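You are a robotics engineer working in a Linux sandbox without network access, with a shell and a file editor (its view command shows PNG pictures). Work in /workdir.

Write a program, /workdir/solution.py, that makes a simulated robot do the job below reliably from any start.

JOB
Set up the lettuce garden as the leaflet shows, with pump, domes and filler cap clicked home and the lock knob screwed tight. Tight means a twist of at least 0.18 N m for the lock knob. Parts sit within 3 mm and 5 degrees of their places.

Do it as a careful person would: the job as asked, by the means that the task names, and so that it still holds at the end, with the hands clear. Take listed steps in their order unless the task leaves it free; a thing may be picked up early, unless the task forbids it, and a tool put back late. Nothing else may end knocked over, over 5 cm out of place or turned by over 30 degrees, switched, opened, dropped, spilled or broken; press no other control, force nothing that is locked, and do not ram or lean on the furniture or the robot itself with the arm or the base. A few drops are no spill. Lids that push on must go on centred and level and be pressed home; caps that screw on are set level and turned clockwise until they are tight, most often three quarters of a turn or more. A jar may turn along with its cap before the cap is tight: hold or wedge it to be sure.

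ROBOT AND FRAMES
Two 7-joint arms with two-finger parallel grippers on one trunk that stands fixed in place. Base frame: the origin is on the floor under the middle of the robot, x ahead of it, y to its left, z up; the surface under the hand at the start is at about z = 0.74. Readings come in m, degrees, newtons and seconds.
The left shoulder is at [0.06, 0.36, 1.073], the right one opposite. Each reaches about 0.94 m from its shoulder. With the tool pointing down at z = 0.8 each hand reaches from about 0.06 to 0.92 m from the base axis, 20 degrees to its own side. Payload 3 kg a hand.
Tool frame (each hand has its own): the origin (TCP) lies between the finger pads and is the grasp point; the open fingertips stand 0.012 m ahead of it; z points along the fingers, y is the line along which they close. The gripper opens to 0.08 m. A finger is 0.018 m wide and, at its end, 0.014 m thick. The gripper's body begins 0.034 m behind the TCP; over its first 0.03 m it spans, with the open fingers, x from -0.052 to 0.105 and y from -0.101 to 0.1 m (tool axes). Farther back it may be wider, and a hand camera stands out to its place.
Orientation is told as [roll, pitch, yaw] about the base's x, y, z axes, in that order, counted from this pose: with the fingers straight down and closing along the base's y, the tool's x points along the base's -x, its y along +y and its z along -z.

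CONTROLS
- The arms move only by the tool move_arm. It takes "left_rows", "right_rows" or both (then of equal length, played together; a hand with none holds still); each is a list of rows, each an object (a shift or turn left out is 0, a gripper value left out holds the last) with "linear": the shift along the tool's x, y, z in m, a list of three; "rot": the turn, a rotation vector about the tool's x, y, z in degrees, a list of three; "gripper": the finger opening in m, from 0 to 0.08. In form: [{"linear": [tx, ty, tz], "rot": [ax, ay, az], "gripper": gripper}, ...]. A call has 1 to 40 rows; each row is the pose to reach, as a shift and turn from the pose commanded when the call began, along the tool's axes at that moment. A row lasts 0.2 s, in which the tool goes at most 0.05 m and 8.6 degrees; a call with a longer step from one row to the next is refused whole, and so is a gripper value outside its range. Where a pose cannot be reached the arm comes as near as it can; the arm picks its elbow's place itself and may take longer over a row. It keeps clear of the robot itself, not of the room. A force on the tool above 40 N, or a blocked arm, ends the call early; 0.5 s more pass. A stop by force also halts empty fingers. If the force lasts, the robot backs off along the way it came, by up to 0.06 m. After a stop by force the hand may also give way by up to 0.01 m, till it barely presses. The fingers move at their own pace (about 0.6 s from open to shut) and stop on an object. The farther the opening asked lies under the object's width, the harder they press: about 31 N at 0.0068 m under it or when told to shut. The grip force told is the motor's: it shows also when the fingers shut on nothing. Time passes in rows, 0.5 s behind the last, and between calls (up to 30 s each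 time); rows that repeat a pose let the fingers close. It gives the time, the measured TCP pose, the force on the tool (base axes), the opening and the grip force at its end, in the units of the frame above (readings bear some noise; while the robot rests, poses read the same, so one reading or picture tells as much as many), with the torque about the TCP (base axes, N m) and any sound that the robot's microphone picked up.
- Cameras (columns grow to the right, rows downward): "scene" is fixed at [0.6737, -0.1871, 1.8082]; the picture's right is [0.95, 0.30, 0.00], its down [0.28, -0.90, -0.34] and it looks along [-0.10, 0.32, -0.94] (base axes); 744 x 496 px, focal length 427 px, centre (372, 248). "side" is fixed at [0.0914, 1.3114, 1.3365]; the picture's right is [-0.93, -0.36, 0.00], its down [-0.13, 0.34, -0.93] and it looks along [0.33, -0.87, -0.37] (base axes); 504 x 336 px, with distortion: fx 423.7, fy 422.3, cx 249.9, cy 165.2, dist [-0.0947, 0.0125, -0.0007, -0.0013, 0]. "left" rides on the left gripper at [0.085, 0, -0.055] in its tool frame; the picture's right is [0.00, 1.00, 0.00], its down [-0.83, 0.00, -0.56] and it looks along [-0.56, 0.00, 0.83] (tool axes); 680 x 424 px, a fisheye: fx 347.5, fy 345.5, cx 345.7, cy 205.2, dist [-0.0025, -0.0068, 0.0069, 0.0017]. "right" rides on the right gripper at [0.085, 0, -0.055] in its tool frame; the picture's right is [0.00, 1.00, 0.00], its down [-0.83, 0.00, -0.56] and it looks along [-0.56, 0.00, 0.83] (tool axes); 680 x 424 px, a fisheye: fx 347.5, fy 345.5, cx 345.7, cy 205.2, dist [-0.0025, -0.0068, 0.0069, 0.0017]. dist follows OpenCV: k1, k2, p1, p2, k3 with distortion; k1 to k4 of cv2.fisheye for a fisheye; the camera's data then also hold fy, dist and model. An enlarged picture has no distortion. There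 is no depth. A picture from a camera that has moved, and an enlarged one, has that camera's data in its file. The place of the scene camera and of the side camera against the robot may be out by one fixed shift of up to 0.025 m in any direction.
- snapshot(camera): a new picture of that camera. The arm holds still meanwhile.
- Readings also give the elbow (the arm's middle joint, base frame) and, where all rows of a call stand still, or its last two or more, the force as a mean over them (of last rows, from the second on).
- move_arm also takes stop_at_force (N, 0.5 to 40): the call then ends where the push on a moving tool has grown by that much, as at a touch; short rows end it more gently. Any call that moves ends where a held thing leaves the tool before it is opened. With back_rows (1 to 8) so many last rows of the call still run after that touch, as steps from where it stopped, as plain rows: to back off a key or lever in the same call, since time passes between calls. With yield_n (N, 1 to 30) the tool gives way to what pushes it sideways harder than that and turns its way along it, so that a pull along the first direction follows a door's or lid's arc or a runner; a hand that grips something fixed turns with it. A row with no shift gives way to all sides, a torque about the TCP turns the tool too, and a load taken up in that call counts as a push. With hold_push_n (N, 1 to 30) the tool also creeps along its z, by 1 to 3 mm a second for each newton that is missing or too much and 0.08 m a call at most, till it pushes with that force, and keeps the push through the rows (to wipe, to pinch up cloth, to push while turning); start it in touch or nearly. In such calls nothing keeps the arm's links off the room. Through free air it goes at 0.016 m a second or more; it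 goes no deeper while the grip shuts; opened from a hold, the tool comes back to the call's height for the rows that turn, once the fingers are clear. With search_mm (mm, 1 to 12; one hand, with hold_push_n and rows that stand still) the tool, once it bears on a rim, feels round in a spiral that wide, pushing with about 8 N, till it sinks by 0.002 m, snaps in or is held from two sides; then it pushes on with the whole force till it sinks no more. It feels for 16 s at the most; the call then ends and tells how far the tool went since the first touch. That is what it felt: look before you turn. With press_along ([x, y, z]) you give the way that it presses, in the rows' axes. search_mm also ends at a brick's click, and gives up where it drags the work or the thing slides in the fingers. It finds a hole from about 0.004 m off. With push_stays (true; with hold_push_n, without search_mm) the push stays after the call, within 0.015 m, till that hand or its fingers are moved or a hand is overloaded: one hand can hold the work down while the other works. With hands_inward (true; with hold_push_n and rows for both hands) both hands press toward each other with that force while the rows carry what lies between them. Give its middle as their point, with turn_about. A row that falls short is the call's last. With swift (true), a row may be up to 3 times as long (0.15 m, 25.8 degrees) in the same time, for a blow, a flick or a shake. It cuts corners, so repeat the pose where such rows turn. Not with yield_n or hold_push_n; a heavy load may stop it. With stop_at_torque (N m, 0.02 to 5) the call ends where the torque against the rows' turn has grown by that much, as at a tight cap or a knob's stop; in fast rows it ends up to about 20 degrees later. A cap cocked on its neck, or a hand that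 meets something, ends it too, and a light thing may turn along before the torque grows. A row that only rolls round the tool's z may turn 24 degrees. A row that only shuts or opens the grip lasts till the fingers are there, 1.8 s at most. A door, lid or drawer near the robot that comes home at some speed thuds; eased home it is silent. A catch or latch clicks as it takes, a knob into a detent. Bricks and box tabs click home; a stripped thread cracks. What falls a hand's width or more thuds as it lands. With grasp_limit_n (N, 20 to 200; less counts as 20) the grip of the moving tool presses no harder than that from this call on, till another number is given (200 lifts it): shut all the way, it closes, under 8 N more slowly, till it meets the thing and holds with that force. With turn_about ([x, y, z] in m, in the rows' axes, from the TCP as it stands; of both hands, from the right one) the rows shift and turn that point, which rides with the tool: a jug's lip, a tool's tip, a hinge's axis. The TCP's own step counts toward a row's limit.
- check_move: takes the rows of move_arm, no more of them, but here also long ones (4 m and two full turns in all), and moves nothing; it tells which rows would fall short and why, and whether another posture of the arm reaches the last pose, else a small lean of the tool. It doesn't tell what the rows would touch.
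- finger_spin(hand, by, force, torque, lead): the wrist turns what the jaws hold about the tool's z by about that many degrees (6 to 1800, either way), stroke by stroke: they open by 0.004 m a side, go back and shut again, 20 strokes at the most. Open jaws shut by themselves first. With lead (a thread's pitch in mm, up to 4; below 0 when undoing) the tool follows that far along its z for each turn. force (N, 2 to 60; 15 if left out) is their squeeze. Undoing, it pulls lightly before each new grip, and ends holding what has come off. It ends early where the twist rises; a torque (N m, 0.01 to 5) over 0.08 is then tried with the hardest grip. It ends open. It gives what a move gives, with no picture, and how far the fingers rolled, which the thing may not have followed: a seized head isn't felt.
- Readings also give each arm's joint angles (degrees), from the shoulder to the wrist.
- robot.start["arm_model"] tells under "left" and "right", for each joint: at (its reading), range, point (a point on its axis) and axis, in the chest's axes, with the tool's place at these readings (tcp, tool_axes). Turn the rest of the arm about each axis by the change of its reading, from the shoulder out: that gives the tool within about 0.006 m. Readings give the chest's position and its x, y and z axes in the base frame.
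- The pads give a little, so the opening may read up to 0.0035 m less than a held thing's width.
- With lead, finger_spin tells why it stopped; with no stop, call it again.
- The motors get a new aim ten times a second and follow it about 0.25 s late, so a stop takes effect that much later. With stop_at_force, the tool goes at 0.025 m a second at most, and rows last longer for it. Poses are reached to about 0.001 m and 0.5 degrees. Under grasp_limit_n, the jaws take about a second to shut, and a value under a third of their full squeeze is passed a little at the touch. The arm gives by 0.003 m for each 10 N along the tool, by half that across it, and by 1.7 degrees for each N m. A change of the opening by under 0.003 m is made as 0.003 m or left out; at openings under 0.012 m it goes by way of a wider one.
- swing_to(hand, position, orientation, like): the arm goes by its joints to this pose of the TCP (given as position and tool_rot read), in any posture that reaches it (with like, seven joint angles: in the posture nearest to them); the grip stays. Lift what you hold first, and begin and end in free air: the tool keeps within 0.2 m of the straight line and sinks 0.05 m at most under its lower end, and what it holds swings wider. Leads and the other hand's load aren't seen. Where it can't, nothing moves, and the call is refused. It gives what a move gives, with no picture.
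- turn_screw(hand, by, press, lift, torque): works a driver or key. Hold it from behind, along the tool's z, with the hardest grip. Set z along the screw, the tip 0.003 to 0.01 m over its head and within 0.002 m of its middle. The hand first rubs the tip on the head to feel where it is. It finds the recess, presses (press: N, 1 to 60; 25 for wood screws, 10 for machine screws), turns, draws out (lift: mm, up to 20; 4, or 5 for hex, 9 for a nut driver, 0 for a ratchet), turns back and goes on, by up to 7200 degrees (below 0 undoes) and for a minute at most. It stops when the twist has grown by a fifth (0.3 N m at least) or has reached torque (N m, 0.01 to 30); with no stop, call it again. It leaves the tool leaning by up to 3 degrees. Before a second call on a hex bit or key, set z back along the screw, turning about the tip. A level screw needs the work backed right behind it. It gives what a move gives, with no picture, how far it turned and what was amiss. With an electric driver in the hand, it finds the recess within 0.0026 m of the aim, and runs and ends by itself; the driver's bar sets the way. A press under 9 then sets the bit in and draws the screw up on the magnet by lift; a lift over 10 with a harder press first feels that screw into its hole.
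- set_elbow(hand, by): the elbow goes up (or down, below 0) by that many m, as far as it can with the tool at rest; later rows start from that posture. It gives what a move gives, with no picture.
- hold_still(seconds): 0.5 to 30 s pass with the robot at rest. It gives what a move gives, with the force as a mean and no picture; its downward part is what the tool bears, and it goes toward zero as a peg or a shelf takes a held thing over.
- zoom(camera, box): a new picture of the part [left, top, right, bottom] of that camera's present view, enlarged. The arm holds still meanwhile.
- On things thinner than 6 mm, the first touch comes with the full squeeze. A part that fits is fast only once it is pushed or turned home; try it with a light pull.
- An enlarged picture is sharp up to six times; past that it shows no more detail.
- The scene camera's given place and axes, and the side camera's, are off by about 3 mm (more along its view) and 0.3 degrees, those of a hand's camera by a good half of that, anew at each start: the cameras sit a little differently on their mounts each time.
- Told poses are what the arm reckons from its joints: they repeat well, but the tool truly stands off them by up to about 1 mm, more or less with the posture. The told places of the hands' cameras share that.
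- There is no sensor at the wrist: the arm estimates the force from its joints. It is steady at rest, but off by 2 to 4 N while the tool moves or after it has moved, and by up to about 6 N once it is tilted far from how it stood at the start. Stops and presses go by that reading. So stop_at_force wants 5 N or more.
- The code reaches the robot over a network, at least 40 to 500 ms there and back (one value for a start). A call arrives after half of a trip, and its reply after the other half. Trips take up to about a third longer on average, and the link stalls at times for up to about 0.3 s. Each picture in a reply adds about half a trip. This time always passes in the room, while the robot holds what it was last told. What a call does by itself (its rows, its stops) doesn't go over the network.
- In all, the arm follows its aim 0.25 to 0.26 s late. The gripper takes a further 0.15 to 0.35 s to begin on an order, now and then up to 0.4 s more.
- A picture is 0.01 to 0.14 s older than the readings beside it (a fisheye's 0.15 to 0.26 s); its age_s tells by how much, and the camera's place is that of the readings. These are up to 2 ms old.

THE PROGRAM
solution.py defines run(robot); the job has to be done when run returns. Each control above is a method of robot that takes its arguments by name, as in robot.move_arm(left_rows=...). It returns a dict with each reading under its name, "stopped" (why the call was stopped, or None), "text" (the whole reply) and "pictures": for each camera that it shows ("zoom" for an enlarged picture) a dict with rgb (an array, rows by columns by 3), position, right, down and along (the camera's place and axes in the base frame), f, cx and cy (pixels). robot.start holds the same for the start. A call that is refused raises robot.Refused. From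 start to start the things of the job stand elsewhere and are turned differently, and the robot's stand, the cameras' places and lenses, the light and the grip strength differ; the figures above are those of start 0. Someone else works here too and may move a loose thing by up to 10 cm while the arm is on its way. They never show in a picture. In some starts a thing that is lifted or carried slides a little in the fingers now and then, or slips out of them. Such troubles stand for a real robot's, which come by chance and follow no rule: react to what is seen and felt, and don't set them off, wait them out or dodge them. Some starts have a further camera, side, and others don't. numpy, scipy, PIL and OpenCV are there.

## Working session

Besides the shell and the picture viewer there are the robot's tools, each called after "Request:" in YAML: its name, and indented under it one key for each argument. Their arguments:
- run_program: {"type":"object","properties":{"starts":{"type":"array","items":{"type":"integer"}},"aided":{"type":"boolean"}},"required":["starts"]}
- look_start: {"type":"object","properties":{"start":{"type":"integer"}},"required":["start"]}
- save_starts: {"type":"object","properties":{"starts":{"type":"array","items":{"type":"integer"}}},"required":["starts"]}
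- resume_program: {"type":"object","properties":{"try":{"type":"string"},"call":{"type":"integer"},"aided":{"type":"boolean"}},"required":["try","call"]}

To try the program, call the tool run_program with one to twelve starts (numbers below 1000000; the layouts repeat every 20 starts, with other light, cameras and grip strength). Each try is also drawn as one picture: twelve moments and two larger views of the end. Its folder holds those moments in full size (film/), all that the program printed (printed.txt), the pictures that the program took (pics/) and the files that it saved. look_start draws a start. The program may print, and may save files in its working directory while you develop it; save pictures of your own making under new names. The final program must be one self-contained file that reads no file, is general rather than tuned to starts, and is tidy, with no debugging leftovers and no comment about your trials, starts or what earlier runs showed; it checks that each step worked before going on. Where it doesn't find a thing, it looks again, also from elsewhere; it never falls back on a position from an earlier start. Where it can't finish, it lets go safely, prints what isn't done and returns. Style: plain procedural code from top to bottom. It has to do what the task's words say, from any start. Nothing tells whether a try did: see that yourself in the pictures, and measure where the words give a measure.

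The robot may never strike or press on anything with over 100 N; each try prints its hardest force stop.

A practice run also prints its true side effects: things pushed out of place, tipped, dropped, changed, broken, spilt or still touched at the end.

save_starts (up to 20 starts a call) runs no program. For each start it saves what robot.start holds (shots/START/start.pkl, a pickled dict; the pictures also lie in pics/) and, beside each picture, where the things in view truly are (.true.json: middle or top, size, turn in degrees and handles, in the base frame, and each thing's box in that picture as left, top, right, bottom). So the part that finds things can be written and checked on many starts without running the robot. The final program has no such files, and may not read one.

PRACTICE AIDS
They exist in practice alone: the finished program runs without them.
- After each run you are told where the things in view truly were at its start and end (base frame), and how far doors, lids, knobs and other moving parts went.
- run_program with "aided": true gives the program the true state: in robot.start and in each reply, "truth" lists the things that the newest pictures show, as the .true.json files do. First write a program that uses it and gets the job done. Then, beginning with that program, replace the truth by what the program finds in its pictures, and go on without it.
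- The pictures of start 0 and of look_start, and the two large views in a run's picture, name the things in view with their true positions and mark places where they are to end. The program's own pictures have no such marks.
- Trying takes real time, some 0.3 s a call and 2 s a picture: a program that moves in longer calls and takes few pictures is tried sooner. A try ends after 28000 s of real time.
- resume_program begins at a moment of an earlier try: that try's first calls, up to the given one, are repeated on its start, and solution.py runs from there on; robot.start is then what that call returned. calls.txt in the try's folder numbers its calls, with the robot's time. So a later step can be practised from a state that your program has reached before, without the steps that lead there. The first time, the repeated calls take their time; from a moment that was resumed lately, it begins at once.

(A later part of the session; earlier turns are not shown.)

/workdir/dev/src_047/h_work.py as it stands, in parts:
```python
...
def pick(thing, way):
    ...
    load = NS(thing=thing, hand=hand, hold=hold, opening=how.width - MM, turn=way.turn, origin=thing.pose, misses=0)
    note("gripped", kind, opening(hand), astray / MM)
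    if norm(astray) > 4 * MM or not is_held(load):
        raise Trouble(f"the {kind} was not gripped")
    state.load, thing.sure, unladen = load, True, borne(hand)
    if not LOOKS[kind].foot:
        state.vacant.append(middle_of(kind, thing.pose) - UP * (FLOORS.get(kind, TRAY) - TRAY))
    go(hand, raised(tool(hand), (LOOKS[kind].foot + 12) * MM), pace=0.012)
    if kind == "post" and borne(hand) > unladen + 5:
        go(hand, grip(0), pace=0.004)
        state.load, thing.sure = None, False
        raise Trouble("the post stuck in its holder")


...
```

```bash
cd /workdir; cat src/f_plan.py src/g_look.py; cat dev/hook.py dev/m_run.py dev/rep.py dev/ends.py
```

```text
# ---------------------------------------------------------------- planning

def handling(grip, width, entry, push, squeeze=30, yaws=range(0, 360, 15), symmetry=15, leans=(0, 12, -12, 24, -24),
             short=0.0, slack=4.0, clicks=False, peek=None):
    """How a part is handled, in mm, newtons and degrees.

    grip is where the fingers take it and width how wide it is there. entry is how far it travels from the rim of
    its place to its seat, short how much of that it slides by itself because the fingers cannot follow, and
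    slack how much higher than its seat it may seem to be when it is home.
    A part that hides its place is first held aside: peek is the place's x and y in the tool's axes and the height.
    """
    return NS(grip=np.array(grip) * MM, width=width * MM, entry=entry * MM, push=push, squeeze=squeeze, yaws=yaws,
              symmetry=symmetry, leans=leans, short=short * MM, slack=slack * MM, flat=len(yaws) <= 4, clicks=clicks,
              peek=peek)


HANDLING = {
    "pump": handling((0, 0, 50.8), 8, 10, 25, squeeze=60, symmetry=180, leans=(0,), clicks=True),
    "deck": handling((0, 0, 16), 43.5, 6, 8, squeeze=60, yaws=(90, 270), symmetry=360, leans=(0, 10, 20),
                     slack=2, peek=(80, 0, 100)),
    "cap": handling((0, 0, 25), 16, 7, 22, squeeze=50, clicks=True),
    "gauge": handling((0, 0, 74), 14, 55, 6),
    "basket": handling((0, 0, 54.5), 38, 40, 6),
    "plug": handling((0, 0, 60), 22.5, 51, 0, squeeze=20, short=5),
    "dome": handling((0, 0, 24), 36.3, 3, 20, squeeze=25, clicks=True),
    "post": handling((0, 0, 199), 18, 60, 10, squeeze=60, yaws=range(0, 360, 90), symmetry=90, leans=(0, 12, 24, 33)),
    "hood": handling((0, -71.3, 26), 22, 30.5, 8, squeeze=60, yaws=(270, 90), symmetry=360, leans=(0, 10, 20),
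                     peek=(65, 40, 55)),
    "knob": handling((0, 0, 24), 29.6, 5.5, 5, leans=(0,)),
}
PARKING = {"left": [0.38, 0.42, 1.13], "right": [0.38, -0.38, 1.13]}
PASSING_LEANS = (0, 12, 24, 33)
GAPE = 14 * MM
DANGLE = 45 * MM
DECK_ROLL, DECK_PITCH = -5.0, 2.5
HOOD_SAG = 3.3
KNOB_TRAVEL = 6
KNOB_TWIST = 0.3
ATTEMPTS = 7
HAND_CORNERS = np.array([[x, y, piece.high[2]] for piece in HAND_BODY for x in (piece.low[0], piece.high[0])
                         for y in (piece.low[1], piece.high[1])]) * MM
FOREARM = [box([-50, -120, -65], [250, 120, 300])]
SIGHT_LINE = [box([0, -12, -60], [40, 12, -15])]


def all_but(*left_out):
    return [thing for thing in state.things if not any(thing is each for each in left_out)]


def obstacles(*left_out):
    return np.vstack([np.empty((0, 3)), *[carry(thing.pose, HULLS[thing.kind]) for thing in all_but(*left_out)]])


def room(shape, pose, points):
    """The distance from a shape to the nearest of the points, in mm."""
    return -depth_in(shape, carry(inv(pose), points) / MM).max(initial=-100)


def clearance(hand, pose, width, points):
    """The room round the fingers, the hand and the forearm at a tool pose, in mm."""
    points = points[norm(points - pose[:3, 3], axis=1) < 0.4]
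    wrist = upright(carry(pose, WRIST), bearing(hand, pose[:3, 3]) + 180)
    return min(room(HAND_BODY + fingers(width), pose, points), room(FOREARM, wrist, points),
               (carry(pose, HAND_CORNERS)[:, 2].min() - TRAY - 8 * MM) / MM)


def grip_pose(kind, pose, yaw, lean):
    return pose @ pointing_down(HANDLING[kind].grip, yaw, lean)


def effort(hand, pose, headroom, width, points):
    """How awkward a tool pose is; infinite if it or the way up from it is out of reach, or if it has no room."""
    if not (reachable(hand, pose) and reachable(hand, raised(pose, headroom))):
        return np.inf
    free = clearance(hand, pose, width, points)
    if free < 1:
        return np.inf
    forward = carry(pose, HAND_CORNERS)[:, 0].max() - pose[0, 3]
    blind = room(SIGHT_LINE, pose, points) < 0
    return 100 / min(free, 25) + 40 * forward + 30 * abs(pose[1, 3] - shoulder(hand)[1]) + 40 * blind


def best_way(thing, start, goal, leans=()):
    """The easiest way for one hand to take a thing from one pose to another, or None."""
    kind, how, points = thing.kind, HANDLING[thing.kind], obstacles(thing)
    easiest = None
    for hand in HANDS:
        for lean in leans or how.leans:
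            if easiest and easiest.effort < abs(lean) + 20:
                continue
            ends = []
            for pose, headroom, gape in ((start, 0.1, GAPE), (goal, how.entry + 0.03, GAPE / 2)):
                poses = {yaw: grip_pose(kind, pose, yaw, lean) for yaw in how.yaws}
                ends.append([(yaw, effort(hand, at, headroom, how.width + gape, points), wrist_angles(hand, at)[2])
                             for yaw, at in poses.items()])
            for yaw, taking, first in ends[0]:
                for last_yaw, setting, last in ends[1]:
                    total = taking + setting + abs(lean) + abs(last - first) / 40
                    if (yaw - last_yaw) % how.symmetry == 0 and total < (easiest.effort if easiest else np.inf):
                        easiest = NS(hand=hand, yaw=yaw, lean=lean, turn=last_yaw - yaw, effort=total)
    return easiest


# ---------------------------------------------------------------- getting about and looking round

SURVEY_LANES = {"left": (0.44, 0.17), "right": (-0.33, -0.08)}
SURVEY_ROUNDS = [(0.42, [((0.50, 0.71), 0.22, 0, 14), ((0.68,), 0.34, 0, -10)]),
                 (0.39, [((0.50, 0.75), 0.26, 30, 5)]),
                 (0.34, [((0.46, 0.66), 0.26, -25, 20)])]
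SEEKING_VIEWS = [(0, 14), (30, -5), (-30, 5), (70, 20)]
CALIBRATION_VIEWS = [(0.24, 0, 0), (0.30, 0, 25), (0.36, 40, 0), (0.24, 90, 0), (0.24, 150, 0)]


def the(kind):
    return next(thing for thing in state.things if thing.kind == kind)


def in_garden(thing):
    return thing.kind == "base" or thing.host is not None


def hiding(thing, *left_out):
    return neighbours(all_but(thing, *left_out), middle_of(thing.kind, thing.pose))


def landmark():
    """The part by which the garden is best found."""
    return next(thing for kind in ("hood", "deck", "base") for thing in filter(in_garden, state.things)
                if thing.kind == kind)


def relocate(thing, pose):
    """Notes a thing's new pose; a part of the garden takes the whole garden along."""
    if in_garden(thing):
        turn = heading((pose @ inv(thing.pose))[:, 0])
        change = upright(pose[:3, 3] * [1, 1, 0], turn) @ frame(thing.pose[:3, 3] * [-1, -1, 0])
        for part in filter(in_garden, all_but(thing)):
            part.pose = change @ part.pose
    thing.pose, thing.sure = pose, True


def confirm(thing, found):
    """Demands a good fit; a little less so of a thing that has been looked for and found again."""
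    if found.quality < LOOKS[thing.kind].crisp * max(1 - 0.12 * thing.doubts, 0.6):
        thing.doubts += 1
        (landmark() if in_garden(thing) else thing).sure = False
        raise Trouble(f"the {thing.kind} is not where it was")


def carrying(hand):
    return state.load if state.load and state.load.hand == hand else None


def is_held(load):
    return abs(opening(load.hand) - load.opening) < 3 * MM


def go(hand, goal, by=move, **options):
    """A move that has to come to its end, with the load still in its grip."""
    stopped = by(hand, goal, **options)
    if carrying(hand) and not is_held(state.load):
        raise Trouble(f"the {state.load.thing.kind} has slipped")
    if stopped:
        raise Trouble(f"the {hand} arm was stopped: {stopped}")


def travel(hand, goal):
    """Goes up, across at the lowest height that has room for the hand and its load, and down. Empty fingers open."""
    start, load = tool(hand), carrying(hand)
    points = obstacles(state.load and state.load.thing)

    def roomy(pose):
        return (clearance(hand, pose, opening(hand), points) > 22
                and (not load or room(SHAPES[load.thing.kind], pose @ load.hold, points) > 22))

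    for height in max(start[2, 3], goal[2, 3]) + np.arange(0, 0.32, 0.02):
        first, last = (within_reach(hand, raised(pose, height - pose[2, 3])) for pose in (start, goal))
        if all(roomy(pose) for pose in [*arc(hand, first, last), *course(hand, first, last, 0.03)]):
            break
    if height > start[2, 3] + 0.002:
        go(hand, first)
    go(hand, last, by=swing)
    if height > goal[2, 3] + 0.002 or not load and opening(hand) < 0.075:
        go(hand, goal, gripper=None if load else 0.08)


def park(hand):
    if norm(tool(hand)[:3, 3] - PARKING[hand]) > 0.02:
        travel(hand, pointing_down(PARKING[hand], 0))


def glance(hand, point, radius, distance, inward, pitch):
    """A picture of what lies round a point, with the hand turned inward and pitched by so many degrees."""
    park(HANDS[hand == "left"])
    travel(hand, viewpoint(hand, point, distance, inward * np.sign(WRIST_MIDDLE[hand]), pitch))
    return look(hand, point, radius)


def views_of(hand, thing):
    """Pictures of a thing from three sides."""
    hull = carry(thing.pose, HULLS[thing.kind])
    middle, size = (hull.min(0) + hull.max(0)) / 2, norm(np.ptp(hull, axis=0)) / 2
    return [glance(hand, middle, size + 0.005, 0.2 + size, *side) for side in SEEKING_VIEWS[:3]]


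def lacking():
    counts = {kind: COUNTS.get(kind, 1) - sum(thing.kind == kind for thing in state.things) for kind in LOOKS}
    return {kind: count for kind, count in counts.items() if count}


def survey():
    """Looks over the whole table, and again from other sides, until every part is found."""
    views = []
    for bar, sweeps in SURVEY_ROUNDS:
        for hand, (outer, inner) in SURVEY_LANES.items():
            for ahead, radius, inward, pitch in sweeps:
                for spot in [(x, outer, TABLE) for x in ahead] + [(x, inner, TABLE) for x in ahead[::-1]]:
                    views.append(glance(hand, np.array(spot), radius, 0.52, inward, pitch))
        for kind, count in lacking().items():
            state.things += stocktake(views, kind, FLOORS.get(kind, TRAY), count, state.things, bar)
        note("survey", lacking(), " ".join(f"{t.kind}:{t.score:.2f}" for t in state.things))
        if not lacking():
            return
    raise Impasse("not found: " + ", ".join(lacking()))


def seek(thing):
    """Looks for a thing round its last known place. If a loose one is not there, all loose ones are forgotten."""
    kind, middle, views = thing.kind, middle_of(thing.kind, thing.pose), []
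    hand = min((each for each in HANDS if not carrying(each)), key=lambda each: norm(shoulder(each) - middle))
    floor = thing.pose[2, 3] if in_garden(thing) else FLOORS.get(kind, TRAY)
    known = [other for other in all_but(thing, state.load and state.load.thing)
             if not (in_garden(thing) and in_garden(other))]
    size, bar = (LOOKS[kind].radius + LOOKS[kind].top / 2) * MM, 0.35 if in_garden(thing) else 0.42
    for inward, pitch in SEEKING_VIEWS:
        views.append(glance(hand, np.array([*middle[:2], floor]), 0.11 + size, 0.33 + size, inward, pitch))
        for found in stocktake(views, kind, floor, 1, known, bar) if len(views) > 1 else []:
            note("seek", kind, len(views), found.score, (found.pose - thing.pose)[:3, 3] / MM, err(kind, found.pose))
            reversed_garden = in_garden(thing) and kind == "deck" and found.pose[:, 0] @ thing.pose[:, 0] < 0
            return relocate(thing, half_turned(kind, found.pose) if reversed_garden else found.pose)
    if in_garden(thing):
        raise Trouble("the garden was not found")
    state.things = [each for each in state.things if in_garden(each) or state.load and state.load.thing is each]


def fit_mount(views, deck, depth):
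    """Fits the deck and the camera's mount, from a first guess that lies depth mm along the tool from the told one.

    Each view alone shows the deck shifted by the camera's sideways offset, which turns with the hand.
    """
    for view in views:
        view.camera = view.tool @ offset(z=depth) @ CAMERA
    alone = [sighting(view, "deck", deck.pose, 3 * MM, hiding(deck)).pose for view in views]
    terms = np.vstack([np.c_[np.eye(2), -view.tool[:2, :2]] for view in views])
    x, y, *aside = np.linalg.lstsq(terms, np.ravel([(pose - deck.pose)[:2, 3] for pose in alone]), rcond=None)[0]
    for view in views:
        view.camera = view.tool @ frame([*aside, depth * MM]) @ CAMERA
    start = frame(deck.pose[:3, 3] + [x, y, 0], alone[0][:3, :3])
    return fit(views, SHAPES["deck"], start, [4, 4, 1, 0.3, 0.3, 2], hiding(deck), mount_leeway=[2] * 3 + [0.2] * 3)


def calibrate(hand):
    """Finds how a hand's camera truly sits, from pictures of the deck taken from several sides."""
    deck = the("deck")
    views = [glance(hand, deck.pose[:3, 3], 0.12, *each) for each in CALIBRATION_VIEWS]
    found = best(fit_mount(views, deck, depth) for depth in np.linspace(-5, 5, 5))
    note("calibrated", hand, found.quality, (found.mount - CAMERA)[:3, 3] / MM, err("deck", found.pose))
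    confirm(deck, found)
    state.mount[hand] = found.mount
    relocate(deck, found.pose)

import pickle as _pk, time as _tm, traceback as _tb
np.set_printoptions(precision=2, suppress=True, linewidth=200)
_look, _command = look, command
_dev = NS(n=0, calls=0, tag='', save=True, truth=[], log=open('log.txt', 'w', buffering=1), t0=_tm.time())
def _fmt(x):
    if isinstance(x, (float, np.floating)): return '%.3g' % x
    if isinstance(x, NS): return ' '.join(f'{k}={_fmt(v)}' for k, v in vars(x).items() if not isinstance(v, (np.ndarray, NS, list)))
    if isinstance(x, np.ndarray) and abs(x).max() < 1.3 and x.size == 3 and x[2] > .7 and x[0] > .3: return str(x.round(4).tolist())
    return str(x).replace('\n', ' / ')
def note(*a):
    _dev.log.write(f'#{_dev.calls} v{_dev.n} c{_tm.process_time():.0f} ' + ' '.join(map(_fmt, a)) + '\n')
def _true(t):
    n = t['name'].split()[-1]; c = np.array(t['centre']); T = upright([c[0], c[1], t['foot_top_z'][0]], t['yaw'])
    return n, T @ {'base': offset(0, -14.1), 'deck': offset(0, 0, 6), 'hood': offset(0, 51.2)}.get(n, np.eye(4))
def err(kind, pose):
    c = [(p, t) for t in _dev.truth for n, p in [_true(t)] if n == kind]
    if not c: return 'err -'
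    p, t = min(c, key=lambda x: norm((x[0] - pose)[:3, 3]))
    return 'err %s yaw %.0f tilt %s' % (((pose - p)[:3, 3] / MM).round(1), (heading(pose[:, 0]) - t['yaw'] + 45) % 90 - 45 if LOOKS[kind].period else 0, t['tilt']) if norm((pose - p)[:3, 3]) < .04 else 'err -'
def look(hand, point, radius):
    v = _look(hand, point, radius); _dev.n += 1; v.name = f'v{_dev.n:03d}_{[f.name for f in _tb.extract_stack(limit=3) if not f.name.startswith("look")][-1]}'
    if _dev.save:
        cv2.imwrite(v.name + '.jpg', v.rgb[..., ::-1], [cv2.IMWRITE_JPEG_QUALITY, 95, cv2.IMWRITE_JPEG_SAMPLING_FACTOR, cv2.IMWRITE_JPEG_SAMPLING_FACTOR_444])
        _pk.dump({**{k: x for k, x in vars(v).items() if k != 'rgb'}, 'hand': hand, 'things': state.things, 'load': state.load, 'mounts': state.mount, 'truth': _dev.truth, 'calls': _dev.calls}, open(v.name + '.pkl', 'wb'))
    return v
class _Robot:
    def __init__(s, r): s.r, s.start, s.Refused = r, r.start, r.Refused
    def __getattr__(s, name):
        def call(**kw):
            _dev.calls += 1
            r = getattr(s.r, name)(**kw)
            if r.get('truth') and name == 'zoom': _dev.truth = r['truth']
            if name != 'zoom':
                h = kw.get('hand') or next((x for x in HANDS if x + '_rows' in kw), None)
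                o = {k: (len(v) if k.endswith('rows') else v) for k, v in kw.items() if k != 'press_along'}
                rest = ' / '.join(l for l in r['text'].split('\n') if not l.startswith(('left_', 'right_', 'chest', 'time_s')) and 'joints allow' not in l)
                if h: _dev.log.write(f"   .{_dev.calls} t={r['time_s']} {name} {o} p={r[h+'_position']} r={r[h+'_tool_rot']} F={r[h+'_wrist_force']} M={r[h+'_moment']} w={r[h+'_grip_width']} g={r[h+'_grip_force']} E={r[h+'_elbow']} J={[round(a) for a in r[h+'_joint angles']]} STOP={r['stopped']} | {rest}\n")
            return r
        return call

_run = run
def run(robot):
    _pk.dump({k: v for k, v in robot.start.items() if k != 'pictures'}, open('start.pkl', 'wb'))
    try:
        _run(_Robot(robot))
    except Exception:
        note(_tb.format_exc()); print(_tb.format_exc()[-400:])
    note('real', _tm.time() - _dev.t0, 'calls', _dev.calls)
"""short report of runs: troubles and outliers"""
import sys, re, glob, os
for d in sys.argv[1:]:
    L = open(d + '/log.txt').read().split('\n'); N = [l for l in L if l and not l.startswith('   .')]
    E = [[float(x) for x in m.group(1).split(',')] for l in L for m in [re.search(r'E=\[([^\]]*)\]', l)] if m]
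    q = {}
    for l in N:
        w = l.split()
        if len(w) > 5 and w[3] in ('sight', 'again', 'host', 'placed', 'calibrated', 'pinned', 'guide'): q.setdefault((w[3], w[4]), []).append(float(w[5]))
    low = ' '.join(f'{a}.{k}={min(v):.2f}' for (a, k), v in q.items() if min(v) < (0.33 if k == 'knob' or (a, k) == ('placed', 'plug') else 0.68 if a == 'calibrated' else 0.47))
    print('==', os.path.basename(d), N[-1][:60], 'Ey %.3f' % min(e[1] for e in E), 'thud' * any('thud' in l for l in L), low)
    for l in N:
        if 'entry dome' not in l and re.search(r'TROUBLE|weak|SLID|STOPPED|REPLACED|search|seek|swing|Error|survey \{\'|press \w+ 30', l) or l.startswith(' '): print("  ", l[:130])
"""sheet of the garden in the last film frame of each try"""
import sys, glob, cv2, numpy as np
ims = []
for d in sys.argv[1:]:
    fs = sorted(glob.glob(d + '/film/*.png')); a = cv2.imread(fs[-1]); b = a.astype(np.float32)
    g = ((b[..., 1] > 1.25 * b[..., 2]) & (b[..., 1] > 1.25 * b[..., 0]) & (b[..., 1] > 40)).astype(np.float32)
    s = cv2.GaussianBlur(g, (0, 0), a.shape[0] / 25); y, x = np.unravel_index(s.argmax(), s.shape); k = a.shape[0] // 4
    c = cv2.resize(cv2.getRectSubPix(a, (2 * k, 2 * k), (float(x), float(y))), (420, 420), interpolation=cv2.INTER_CUBIC)
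    cv2.putText(c, d.split('start')[-1], (4, 22), 0, .7, (0, 0, 255), 2, cv2.LINE_AA); ims.append(c)
while len(ims) % 3: ims.append(ims[0] * 0)
cv2.imwrite('/tmp/m.png', np.vstack([np.hstack(ims[i:i + 3]) for i in range(0, len(ims), 3)]))
```

```bash
cd /workdir; cat > dev/t_stuck.py <<'E'
import glob,re
rows=[]
for f in sorted(glob.glob('runs/*/log.txt')):
    L=open(f).read().split('\n')
    for i,l in enumerate(L):
        if 'gripped post' in l:
            try:
                a=re.search(r'F=\[([^\]]*)\]',L[i-1]).group(1); b=re.search(r'F=\[([^\]]*)\]',L[i+1]).group(1)
                a=float(a.split(',')[2]); b=float(b.split(',')[2])
                rows.append((a-b,a,b,f, 'stuck' in ' '.join(L[i:i+5]), re.search(r'STOP=(.*)',L[i+1]).group(1)[:50]))
            except Exception as e: pass
for r in sorted(rows)[::-1][:22]: print('%.1f'%r[0],r[1:])
print(len(rows)); import numpy as np; print(np.percentile([r[1] for r in rows],[0,5,50,95,100]),np.percentile([r[2] for r in rows],[0,5,50,95,100]))
E
python dev/t_stuck.py; grep -l "stuck" runs/*/printed.txt; grep -n "stuck" dev/src_0*/h_work.py dev/src_0*/g_work.py 2>/dev/null
```

```text
8.2 (1.4, -6.8, 'runs/024_start86/log.txt', False, 'None | ')
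7.1 (5.0, -2.1, 'runs/047_start133/log.txt', True, 'None | ')
7.0 (1.5, -5.5, 'runs/012_start7/log.txt', False, "None | right joints allow a turn about the tool's ")
5.9 (-1.3, -7.2, 'runs/023_start77/log.txt', False, 'None | ')
5.6 (4.3, -1.3, 'runs/047_start133/log.txt', True, 'None | ')
5.0 (2.0, -3.0, 'runs/044_start132/log.txt', False, 'None | ')
4.8 (2.9, -1.9, 'runs/026_start86/log.txt', False, 'None | ')
3.9 (2.7, -1.2, 'runs/038_start120/log.txt', False, 'None | ')
3.9 (1.8, -2.1, 'runs/042_start122/log.txt', False, 'None | ')
3.5 (-0.9, -4.4, 'runs/023_start79/log.txt', False, 'None | ')
3.5 (2.4, -1.1, 'runs/021_start66/log.txt', False, 'None | ')
3.3 (0.6, -2.7, 'runs/020_start62/log.txt', False, 'None | ')
3.2 (2.6, -0.6, 'runs/020_start61/log.txt', False, 'None | ')
3.2 (3.3, 0.1, 'runs/044_start128/log.txt', False, 'None | ')
3.0 (1.9, -1.1, 'runs/047_start136/log.txt', False, 'None | ')
2.9 (1.1, -1.8, 'runs/024_start85/log.txt', False, 'None | ')
2.9 (0.8, -2.1, 'runs/047_start133/log.txt', False, 'None | ')
2.9 (-0.3, -3.2, 'runs/022_start73/log.txt', False, 'None | ')
2.9 (2.5, -0.4, 'runs/042_start121/log.txt', False, 'None | ')
2.9 (0.5, -2.4, 'runs/023_start77/log.txt', False, 'None | ')
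2.8 (0.6, -2.2, 'runs/042_start111/log.txt', False, 'None | stops so far: 1, the hardest at 40 N')
2.8 (2.8, 0.0, 'runs/028_start101/log.txt', False, 'None | ')
74
[-1.6   -0.935  0.8    2.97   5.   ] [-7.2   -3.945 -1.2    0.505  1.1  ]
runs/047_start133/printed.txt
dev/src_025/h_work.py:60:        raise Trouble("the post stuck in its holder")
dev/src_029/h_work.py:60:        raise Trouble("the post stuck in its holder")
dev/src_043/h_work.py:60:        raise Trouble("the post stuck in its holder")
dev/src_047/h_work.py:60:        raise Trouble("the post stuck in its holder")
```

```bash
cd /workdir; for f in runs/024_start86 runs/012_start7 runs/023_start77; do echo == $f; grep -n -B3 -A7 "gripped post" $f/log.txt | cut -c1-220 | head -14; cat $f/printed.txt | tail -5; done
```

```text
== runs/024_start86
478-#571 v123 c98 again post 0.616 0.462 [-1.09  0.35  0.42] [ 0.43 -0.16 -0.1 ] err [1.2 0.1 0.4] yaw -7 tilt 0
479-   .572 t=1006.0 move_arm {'right_rows': 5, 'stop_at_force': 6} p=[0.657, -0.3499, 0.9434] r=[0.4, -0.1, -3.3] F=[0.7, -1.6, 2.0] M=[0.26, 0.02, 0.09] w=0.0322 g=0.0 E=[0.231, -0.3561, 1.351] J=[2, 17, -1, 116, 1, 47
480-   .573 t=1007.4 move_arm {'right_rows': 1, 'grasp_limit_n': 60} p=[0.6568, -0.3497, 0.9435] r=[0.3, -0.1, -2.9] F=[0.8, -0.9, 1.4] M=[0.18, 0.06, 0.28] w=0.0174 g=43.7 E=[0.231, -0.3561, 1.351] J=[2, 17, -1, 116, 1,
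481:#573 v123 c98 gripped post 0.0174 [-0.28 -0.3  -0.03]
482-   .574 t=1009.5 move_arm {'right_rows': 6} p=[0.6572, -0.3498, 0.9873] r=[-0.3, -0.2, -2.9] F=[0.4, -1.2, -6.8] M=[-0.14, 0.07, -0.04] w=0.0174 g=44.2 E=[0.2131, -0.3558, 1.3612] J=[2, 13, -1, 114, 0, 52, 4] STOP=No
483-   .575 t=1011.4 move_arm {'right_rows': 5} p=[0.6575, -0.3507, 1.0889] r=[-0.3, -0.3, -3.4] F=[1.1, -0.9, -6.4] M=[-0.38, -0.12, -0.12] w=0.0179 g=44.5 E=[0.184, -0.357, 1.3748] J=[2, 8, -1, 106, 0, 66, 4] STOP=None
484-   .576 t=1013.7 swing_to {'hand': 'right', 'position': [0.5284192837917043, 0.09307363105464693, 1.088622241358065], 'like': [44.04593963016256, 17.70324632071639, 0.0, 92.21461389379965, 0.0, 70.08213978548397, 12.
485-#576 v123 c98 TROUBLE post the post has slipped
486-   .577 t=1014.8 move_arm {'left_rows': 1} p=[0.3799, 0.42, 1.1302] r=[0.0, 0.1, -0.2] F=[-0.8, 0.6, -0.1] M=[0.02, -0.11, -0.06] w=0.08 g=0.1 E=[-0.0922, 0.334, 1.3612] J=[-10, -43, 0, 148, 0, 74, -10] STOP=None | 
487-   .578 t=1016.2 move_arm {'right_rows': 1} p=[0.5586, 0.0529, 1.095] r=[-1.0, -0.3, 26.7] F=[0.6, 0.0, 1.1] M=[-0.02, 0.17, 0.08] w=0.0141 g=0.1 E=[0.1879, -0.2491, 1.3519] J=[42, 17, -2, 93, 0, 70, 13] STOP=None | 
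488-   .579 t=1020.1 move_arm {'right_rows': 11, 'stop_at_force': 20} p=[0.558, 0.0537, 1.1649] r=[-1.0, -0.3, 26.7] F=[1.0, -0.2, 0.2] M=[0.05, 0.1, -0.16] w=0.0141 g=0.2 E=[0.1859, -0.2509, 1.3538] J=[42, 16, -2, 84, -
At the post: the post has slipped.
Stopped: not found: knob. Not done: post, hood, knob.
== runs/012_start7
319-   .342 t=621.7 move_arm {'right_rows': 9, 'stop_at_force': 8} p=[0.7452, -0.4534, 0.9456] r=[0.0, -0.2, 6.6] F=[-1.6, 3.5, 0.9] M=[-0.33, -0.1, 0.2] w=0.0318 g=0.1 STOP=None | right joints allow a turn about the too
320-   .344 t=624.1 move_arm {'right_rows': 1} p=[0.745, -0.4538, 0.9442] r=[-0.1, 0.4, 6.9] F=[-1.0, 1.4, 0.3] M=[-0.14, -0.15, 0.22] w=0.0318 g=0.2 STOP=None | right joints allow a turn about the tool's z of: [140.0, -
321-   .345 t=625.5 move_arm {'right_rows': 1, 'grasp_limit_n': 60} p=[0.7448, -0.454, 0.9447] r=[-0.1, 0.2, 6.7] F=[-1.3, 1.2, 1.5] M=[-0.16, -0.24, 0.08] w=0.0175 g=36.1 STOP=None | right joints allow a turn about the 
322:#345 v59 gripped post 0.0175 [-0.19  0.   -0.3 ]
323-   .346 t=627.5 move_arm {'right_rows': 6} p=[0.745, -0.4542, 0.9887] r=[-0.3, -0.1, 6.8] F=[1.5, 0.9, -5.5] M=[-0.39, -0.12, 0.14] w=0.0175 g=35.8 STOP=None | right joints allow a turn about the tool's z of: [130.0,
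324-   .347 t=629.1 move_arm {'right_rows': 4} p=[0.7452, -0.4541, 1.0475] r=[-0.2, 0.3, 6.8] F=[-0.5, 0.3, -7.7] M=[-0.37, -0.3, 0.18] w=0.0182 g=35.3 STOP=None | right joints allow a turn about the tool's z of: [130.0,
325-   .348 t=632.3 move_arm {'right_rows': 12} p=[0.6966, -0.0664, 1.0479] r=[0.8, 0.4, 3.7] F=[0.6, 0.7, -2.8] M=[0.05, 0.0, 0.1] w=0.0175 g=36.1 STOP=None | right joints allow a turn about the tool's z of: [90.0, -250
326-#350 v60 hold post 0.3 [-0.19  0.09  0.31] [-0.11 -0.3  -0.02] err [-15.8   2.6   0.9] tilt 10 expected err [-17.    2.1   1.2] tilt 10
327-#351 v61 host base 0.83 [-0.19  0.05 -0.53] err [-0.1 -0.4 -0.4] tilt 0
328-   .352 t=637.0 move_arm {'right_rows': 6, 'stop_at_force': 8} p=[0.6978, -0.0647, 1.03] r=[0.4, 0.7, 4.2] F=[0.8, 0.5, -1.7] M=[-0.09, 0.04, 0.18] w=0.0175 g=36.3 STOP=None | right joints allow a turn about the tool
329-   .354 t=641.2 move_arm {'right_rows': 10, 'stop_at_force': 6} p=[0.6964, -0.0654, 1.0187] r=[-0.1, 1.0, 4.2] F=[-2.0, 2.2, -0.2] M=[-0.18, -0.18, 0.07] w=0.0175 g=36.2 STOP=None | right joints allow a turn about th
"solution.py", line 789, in go
    raise Trouble(f"the {hand} arm was stopped: {stopped}")
<run_path>.Trouble: the right arm was stopped: stopped in row 9 (right hand): the force on the tool changed by as much as was asked; the commanded pose now lies on the row's line, as far along as the tool got

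real 377.2288556098938 calls 367
== runs/023_start77
480-#572 v123 c89 again post 0.693 0.625 [ 0.17 -0.09  0.42] [ 0.35  0.1  -0.2 ] err [-0.9 -1.7  0.6] yaw -7 tilt 0
481-   .573 t=1036.4 move_arm {'right_rows': 6, 'stop_at_force': 6} p=[0.6563, -0.4498, 0.9435] r=[0.1, 0.1, -7.6] F=[1.4, -1.0, -1.5] M=[-0.03, 0.13, 0.16] w=0.0319 g=0.1 E=[0.2338, -0.3842, 1.348] J=[-7, 18, -2, 114, 1
482-   .574 t=1037.9 move_arm {'right_rows': 1, 'grasp_limit_n': 60} p=[0.6568, -0.4491, 0.9432] r=[-0.1, -0.2, -7.3] F=[1.1, 1.2, -1.3] M=[-0.28, 0.08, 0.29] w=0.0175 g=33.8 E=[0.234, -0.3829, 1.3482] J=[-7, 18, -2, 115
483:#574 v123 c89 gripped post 0.0175 [-0.8   0.36 -0.09]
484-   .575 t=1040.0 move_arm {'right_rows': 6} p=[0.6565, -0.4495, 0.9876] r=[-0.4, -0.3, -7.7] F=[0.9, -0.5, -7.2] M=[-0.51, 0.17, 0.02] w=0.0175 g=34.0 E=[0.2169, -0.3812, 1.3591] J=[-7, 14, -2, 113, 0, 53, -1] STOP=N
485-   .576 t=1042.2 move_arm {'right_rows': 5} p=[0.6569, -0.4506, 1.0684] r=[0.0, -0.1, -7.8] F=[-0.1, -0.5, -8.6] M=[-0.52, -0.11, 0.0] w=0.0182 g=34.4 E=[0.1931, -0.3789, 1.371] J=[-7, 10, -2, 106, 0, 64, -1] STOP=No
486-   .577 t=1044.5 swing_to {'hand': 'right', 'position': [0.5370215061611524, 0.01877560304746409, 1.0689107288318755], 'like': [38.45108734284942, 10.661188740416904, 0.0, 105.06782034160946, 0.0, 64.27099091797365, 
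487-#577 v123 c89 TROUBLE post the post has slipped
488-   .578 t=1045.6 move_arm {'left_rows': 1} p=[0.3808, 0.4198, 1.1296] r=[0.1, 0.2, 0.0] F=[-0.6, 0.6, 0.6] M=[-0.17, -0.05, 0.06] w=0.0798 g=0.0 E=[-0.0908, 0.333, 1.3609] J=[-10, -43, 0, 148, 0, 74, -10] STOP=None |
489-   .579 t=1047.2 move_arm {'right_rows': 1} p=[0.582, -0.0435, 1.0757] r=[-0.5, -0.4, 9.8] F=[1.9, -0.7, -0.4] M=[-0.03, 0.13, 0.07] w=0.0141 g=0.0 E=[0.18, -0.291, 1.3691] J=[27, 10, 5, 104, -2, 65, 22] STOP=None | 
490-   .580 t=1051.1 move_arm {'right_rows': 11, 'stop_at_force': 20} p=[0.5818, -0.0438, 1.1459] r=[-0.5, -0.4, 9.8] F=[2.0, -1.1, -1.7] M=[0.09, 0.06, -0.03] w=0.0141 g=0.1 E=[0.1719, -0.2961, 1.373] J=[27, 9, 5, 96, -
--
525-#647 v141 c120 again post 0.833 0.771 [-0.08 -0.01  0.28] [-0.19  0.03 -0.17] err [ 0.9 -0.9  0.7] yaw 0 tilt 0
526-   .648 t=1189.1 move_arm {'right_rows': 5, 'stop_at_force': 6} p=[0.8084, -0.0216, 0.9435] r=[0.2, 24.1, 173.3] F=[1.3, 0.5, 0.2] M=[0.02, 0.3, 0.01] w=0.0315 g=0.1 E=[0.3281, -0.2421, 1.2178] J=[22, 49, 6, 69, -25,
At the knob: the knob did not come to rest on its seat.
At the knob: the knob did not come to rest on its seat.
At the knob: the knob did not come to rest on its seat.
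At the knob: the knob did not come to rest on its seat.
Stopped: the knob could not be set in its place. Not done: knob.
```

```bash
cd /workdir; sed -i 's/borne(hand) > unladen + 5:/borne(hand) > max(unladen + 5, 4.5):/' src/h_work.py; grep -n "unladen" src/h_work.py; python dev/ends.py runs/047*; dev/mk.sh dev/m_run.py
```

```text
53:    state.load, thing.sure, unladen = load, True, borne(hand)
57:    if kind == "post" and borne(hand) > max(unladen + 5, 4.5):
1590 solution.py
```

View /tmp/m.png

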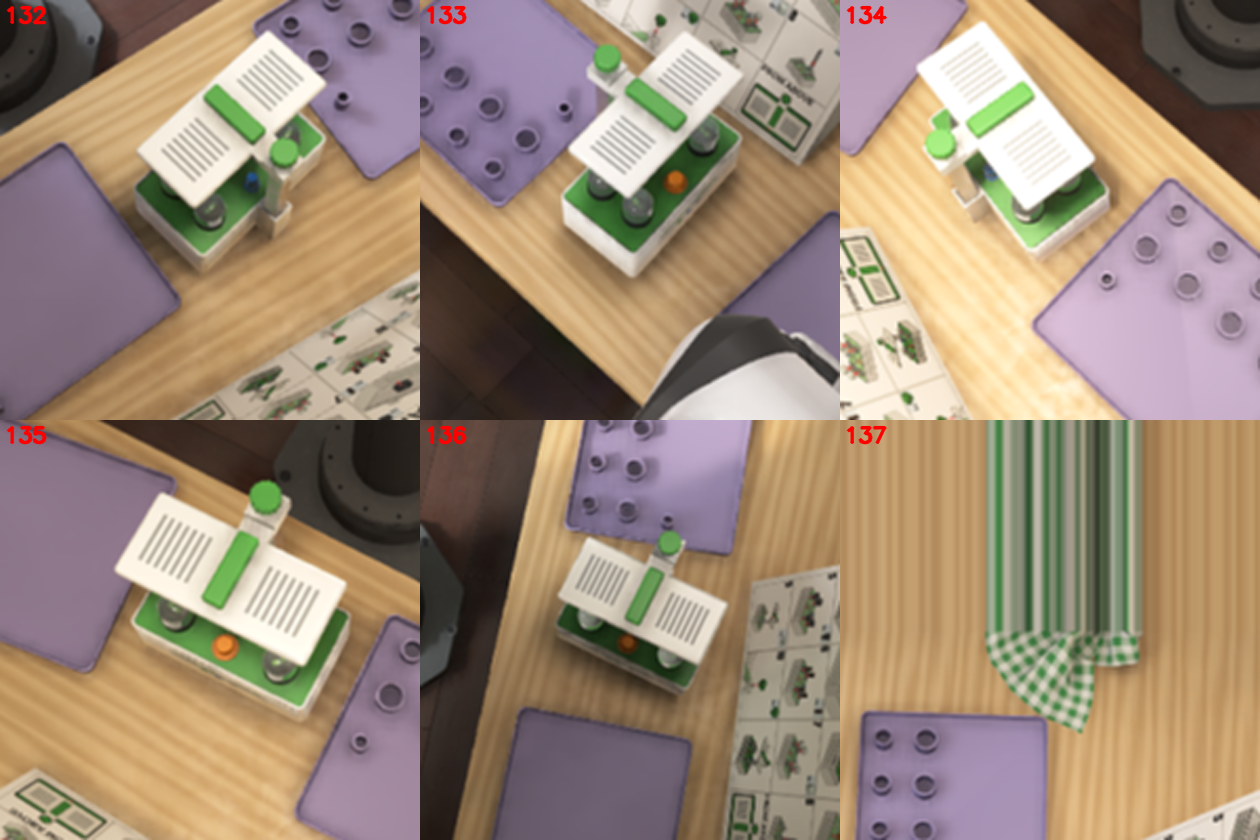

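```bash
cd /workdir; ls runs/047_start137/film; cp $(ls runs/047_start137/film/*.png | tail -1) /tmp/e137.png
```

```text
00_0s.png
01_35s.png
02_97s.png
03_136s.png
04_192s.png
05_270s.png
06_414s.png
07_570s.png
08_742s.png
09_868s.png
10_1049s.png
11_1177s.png
```

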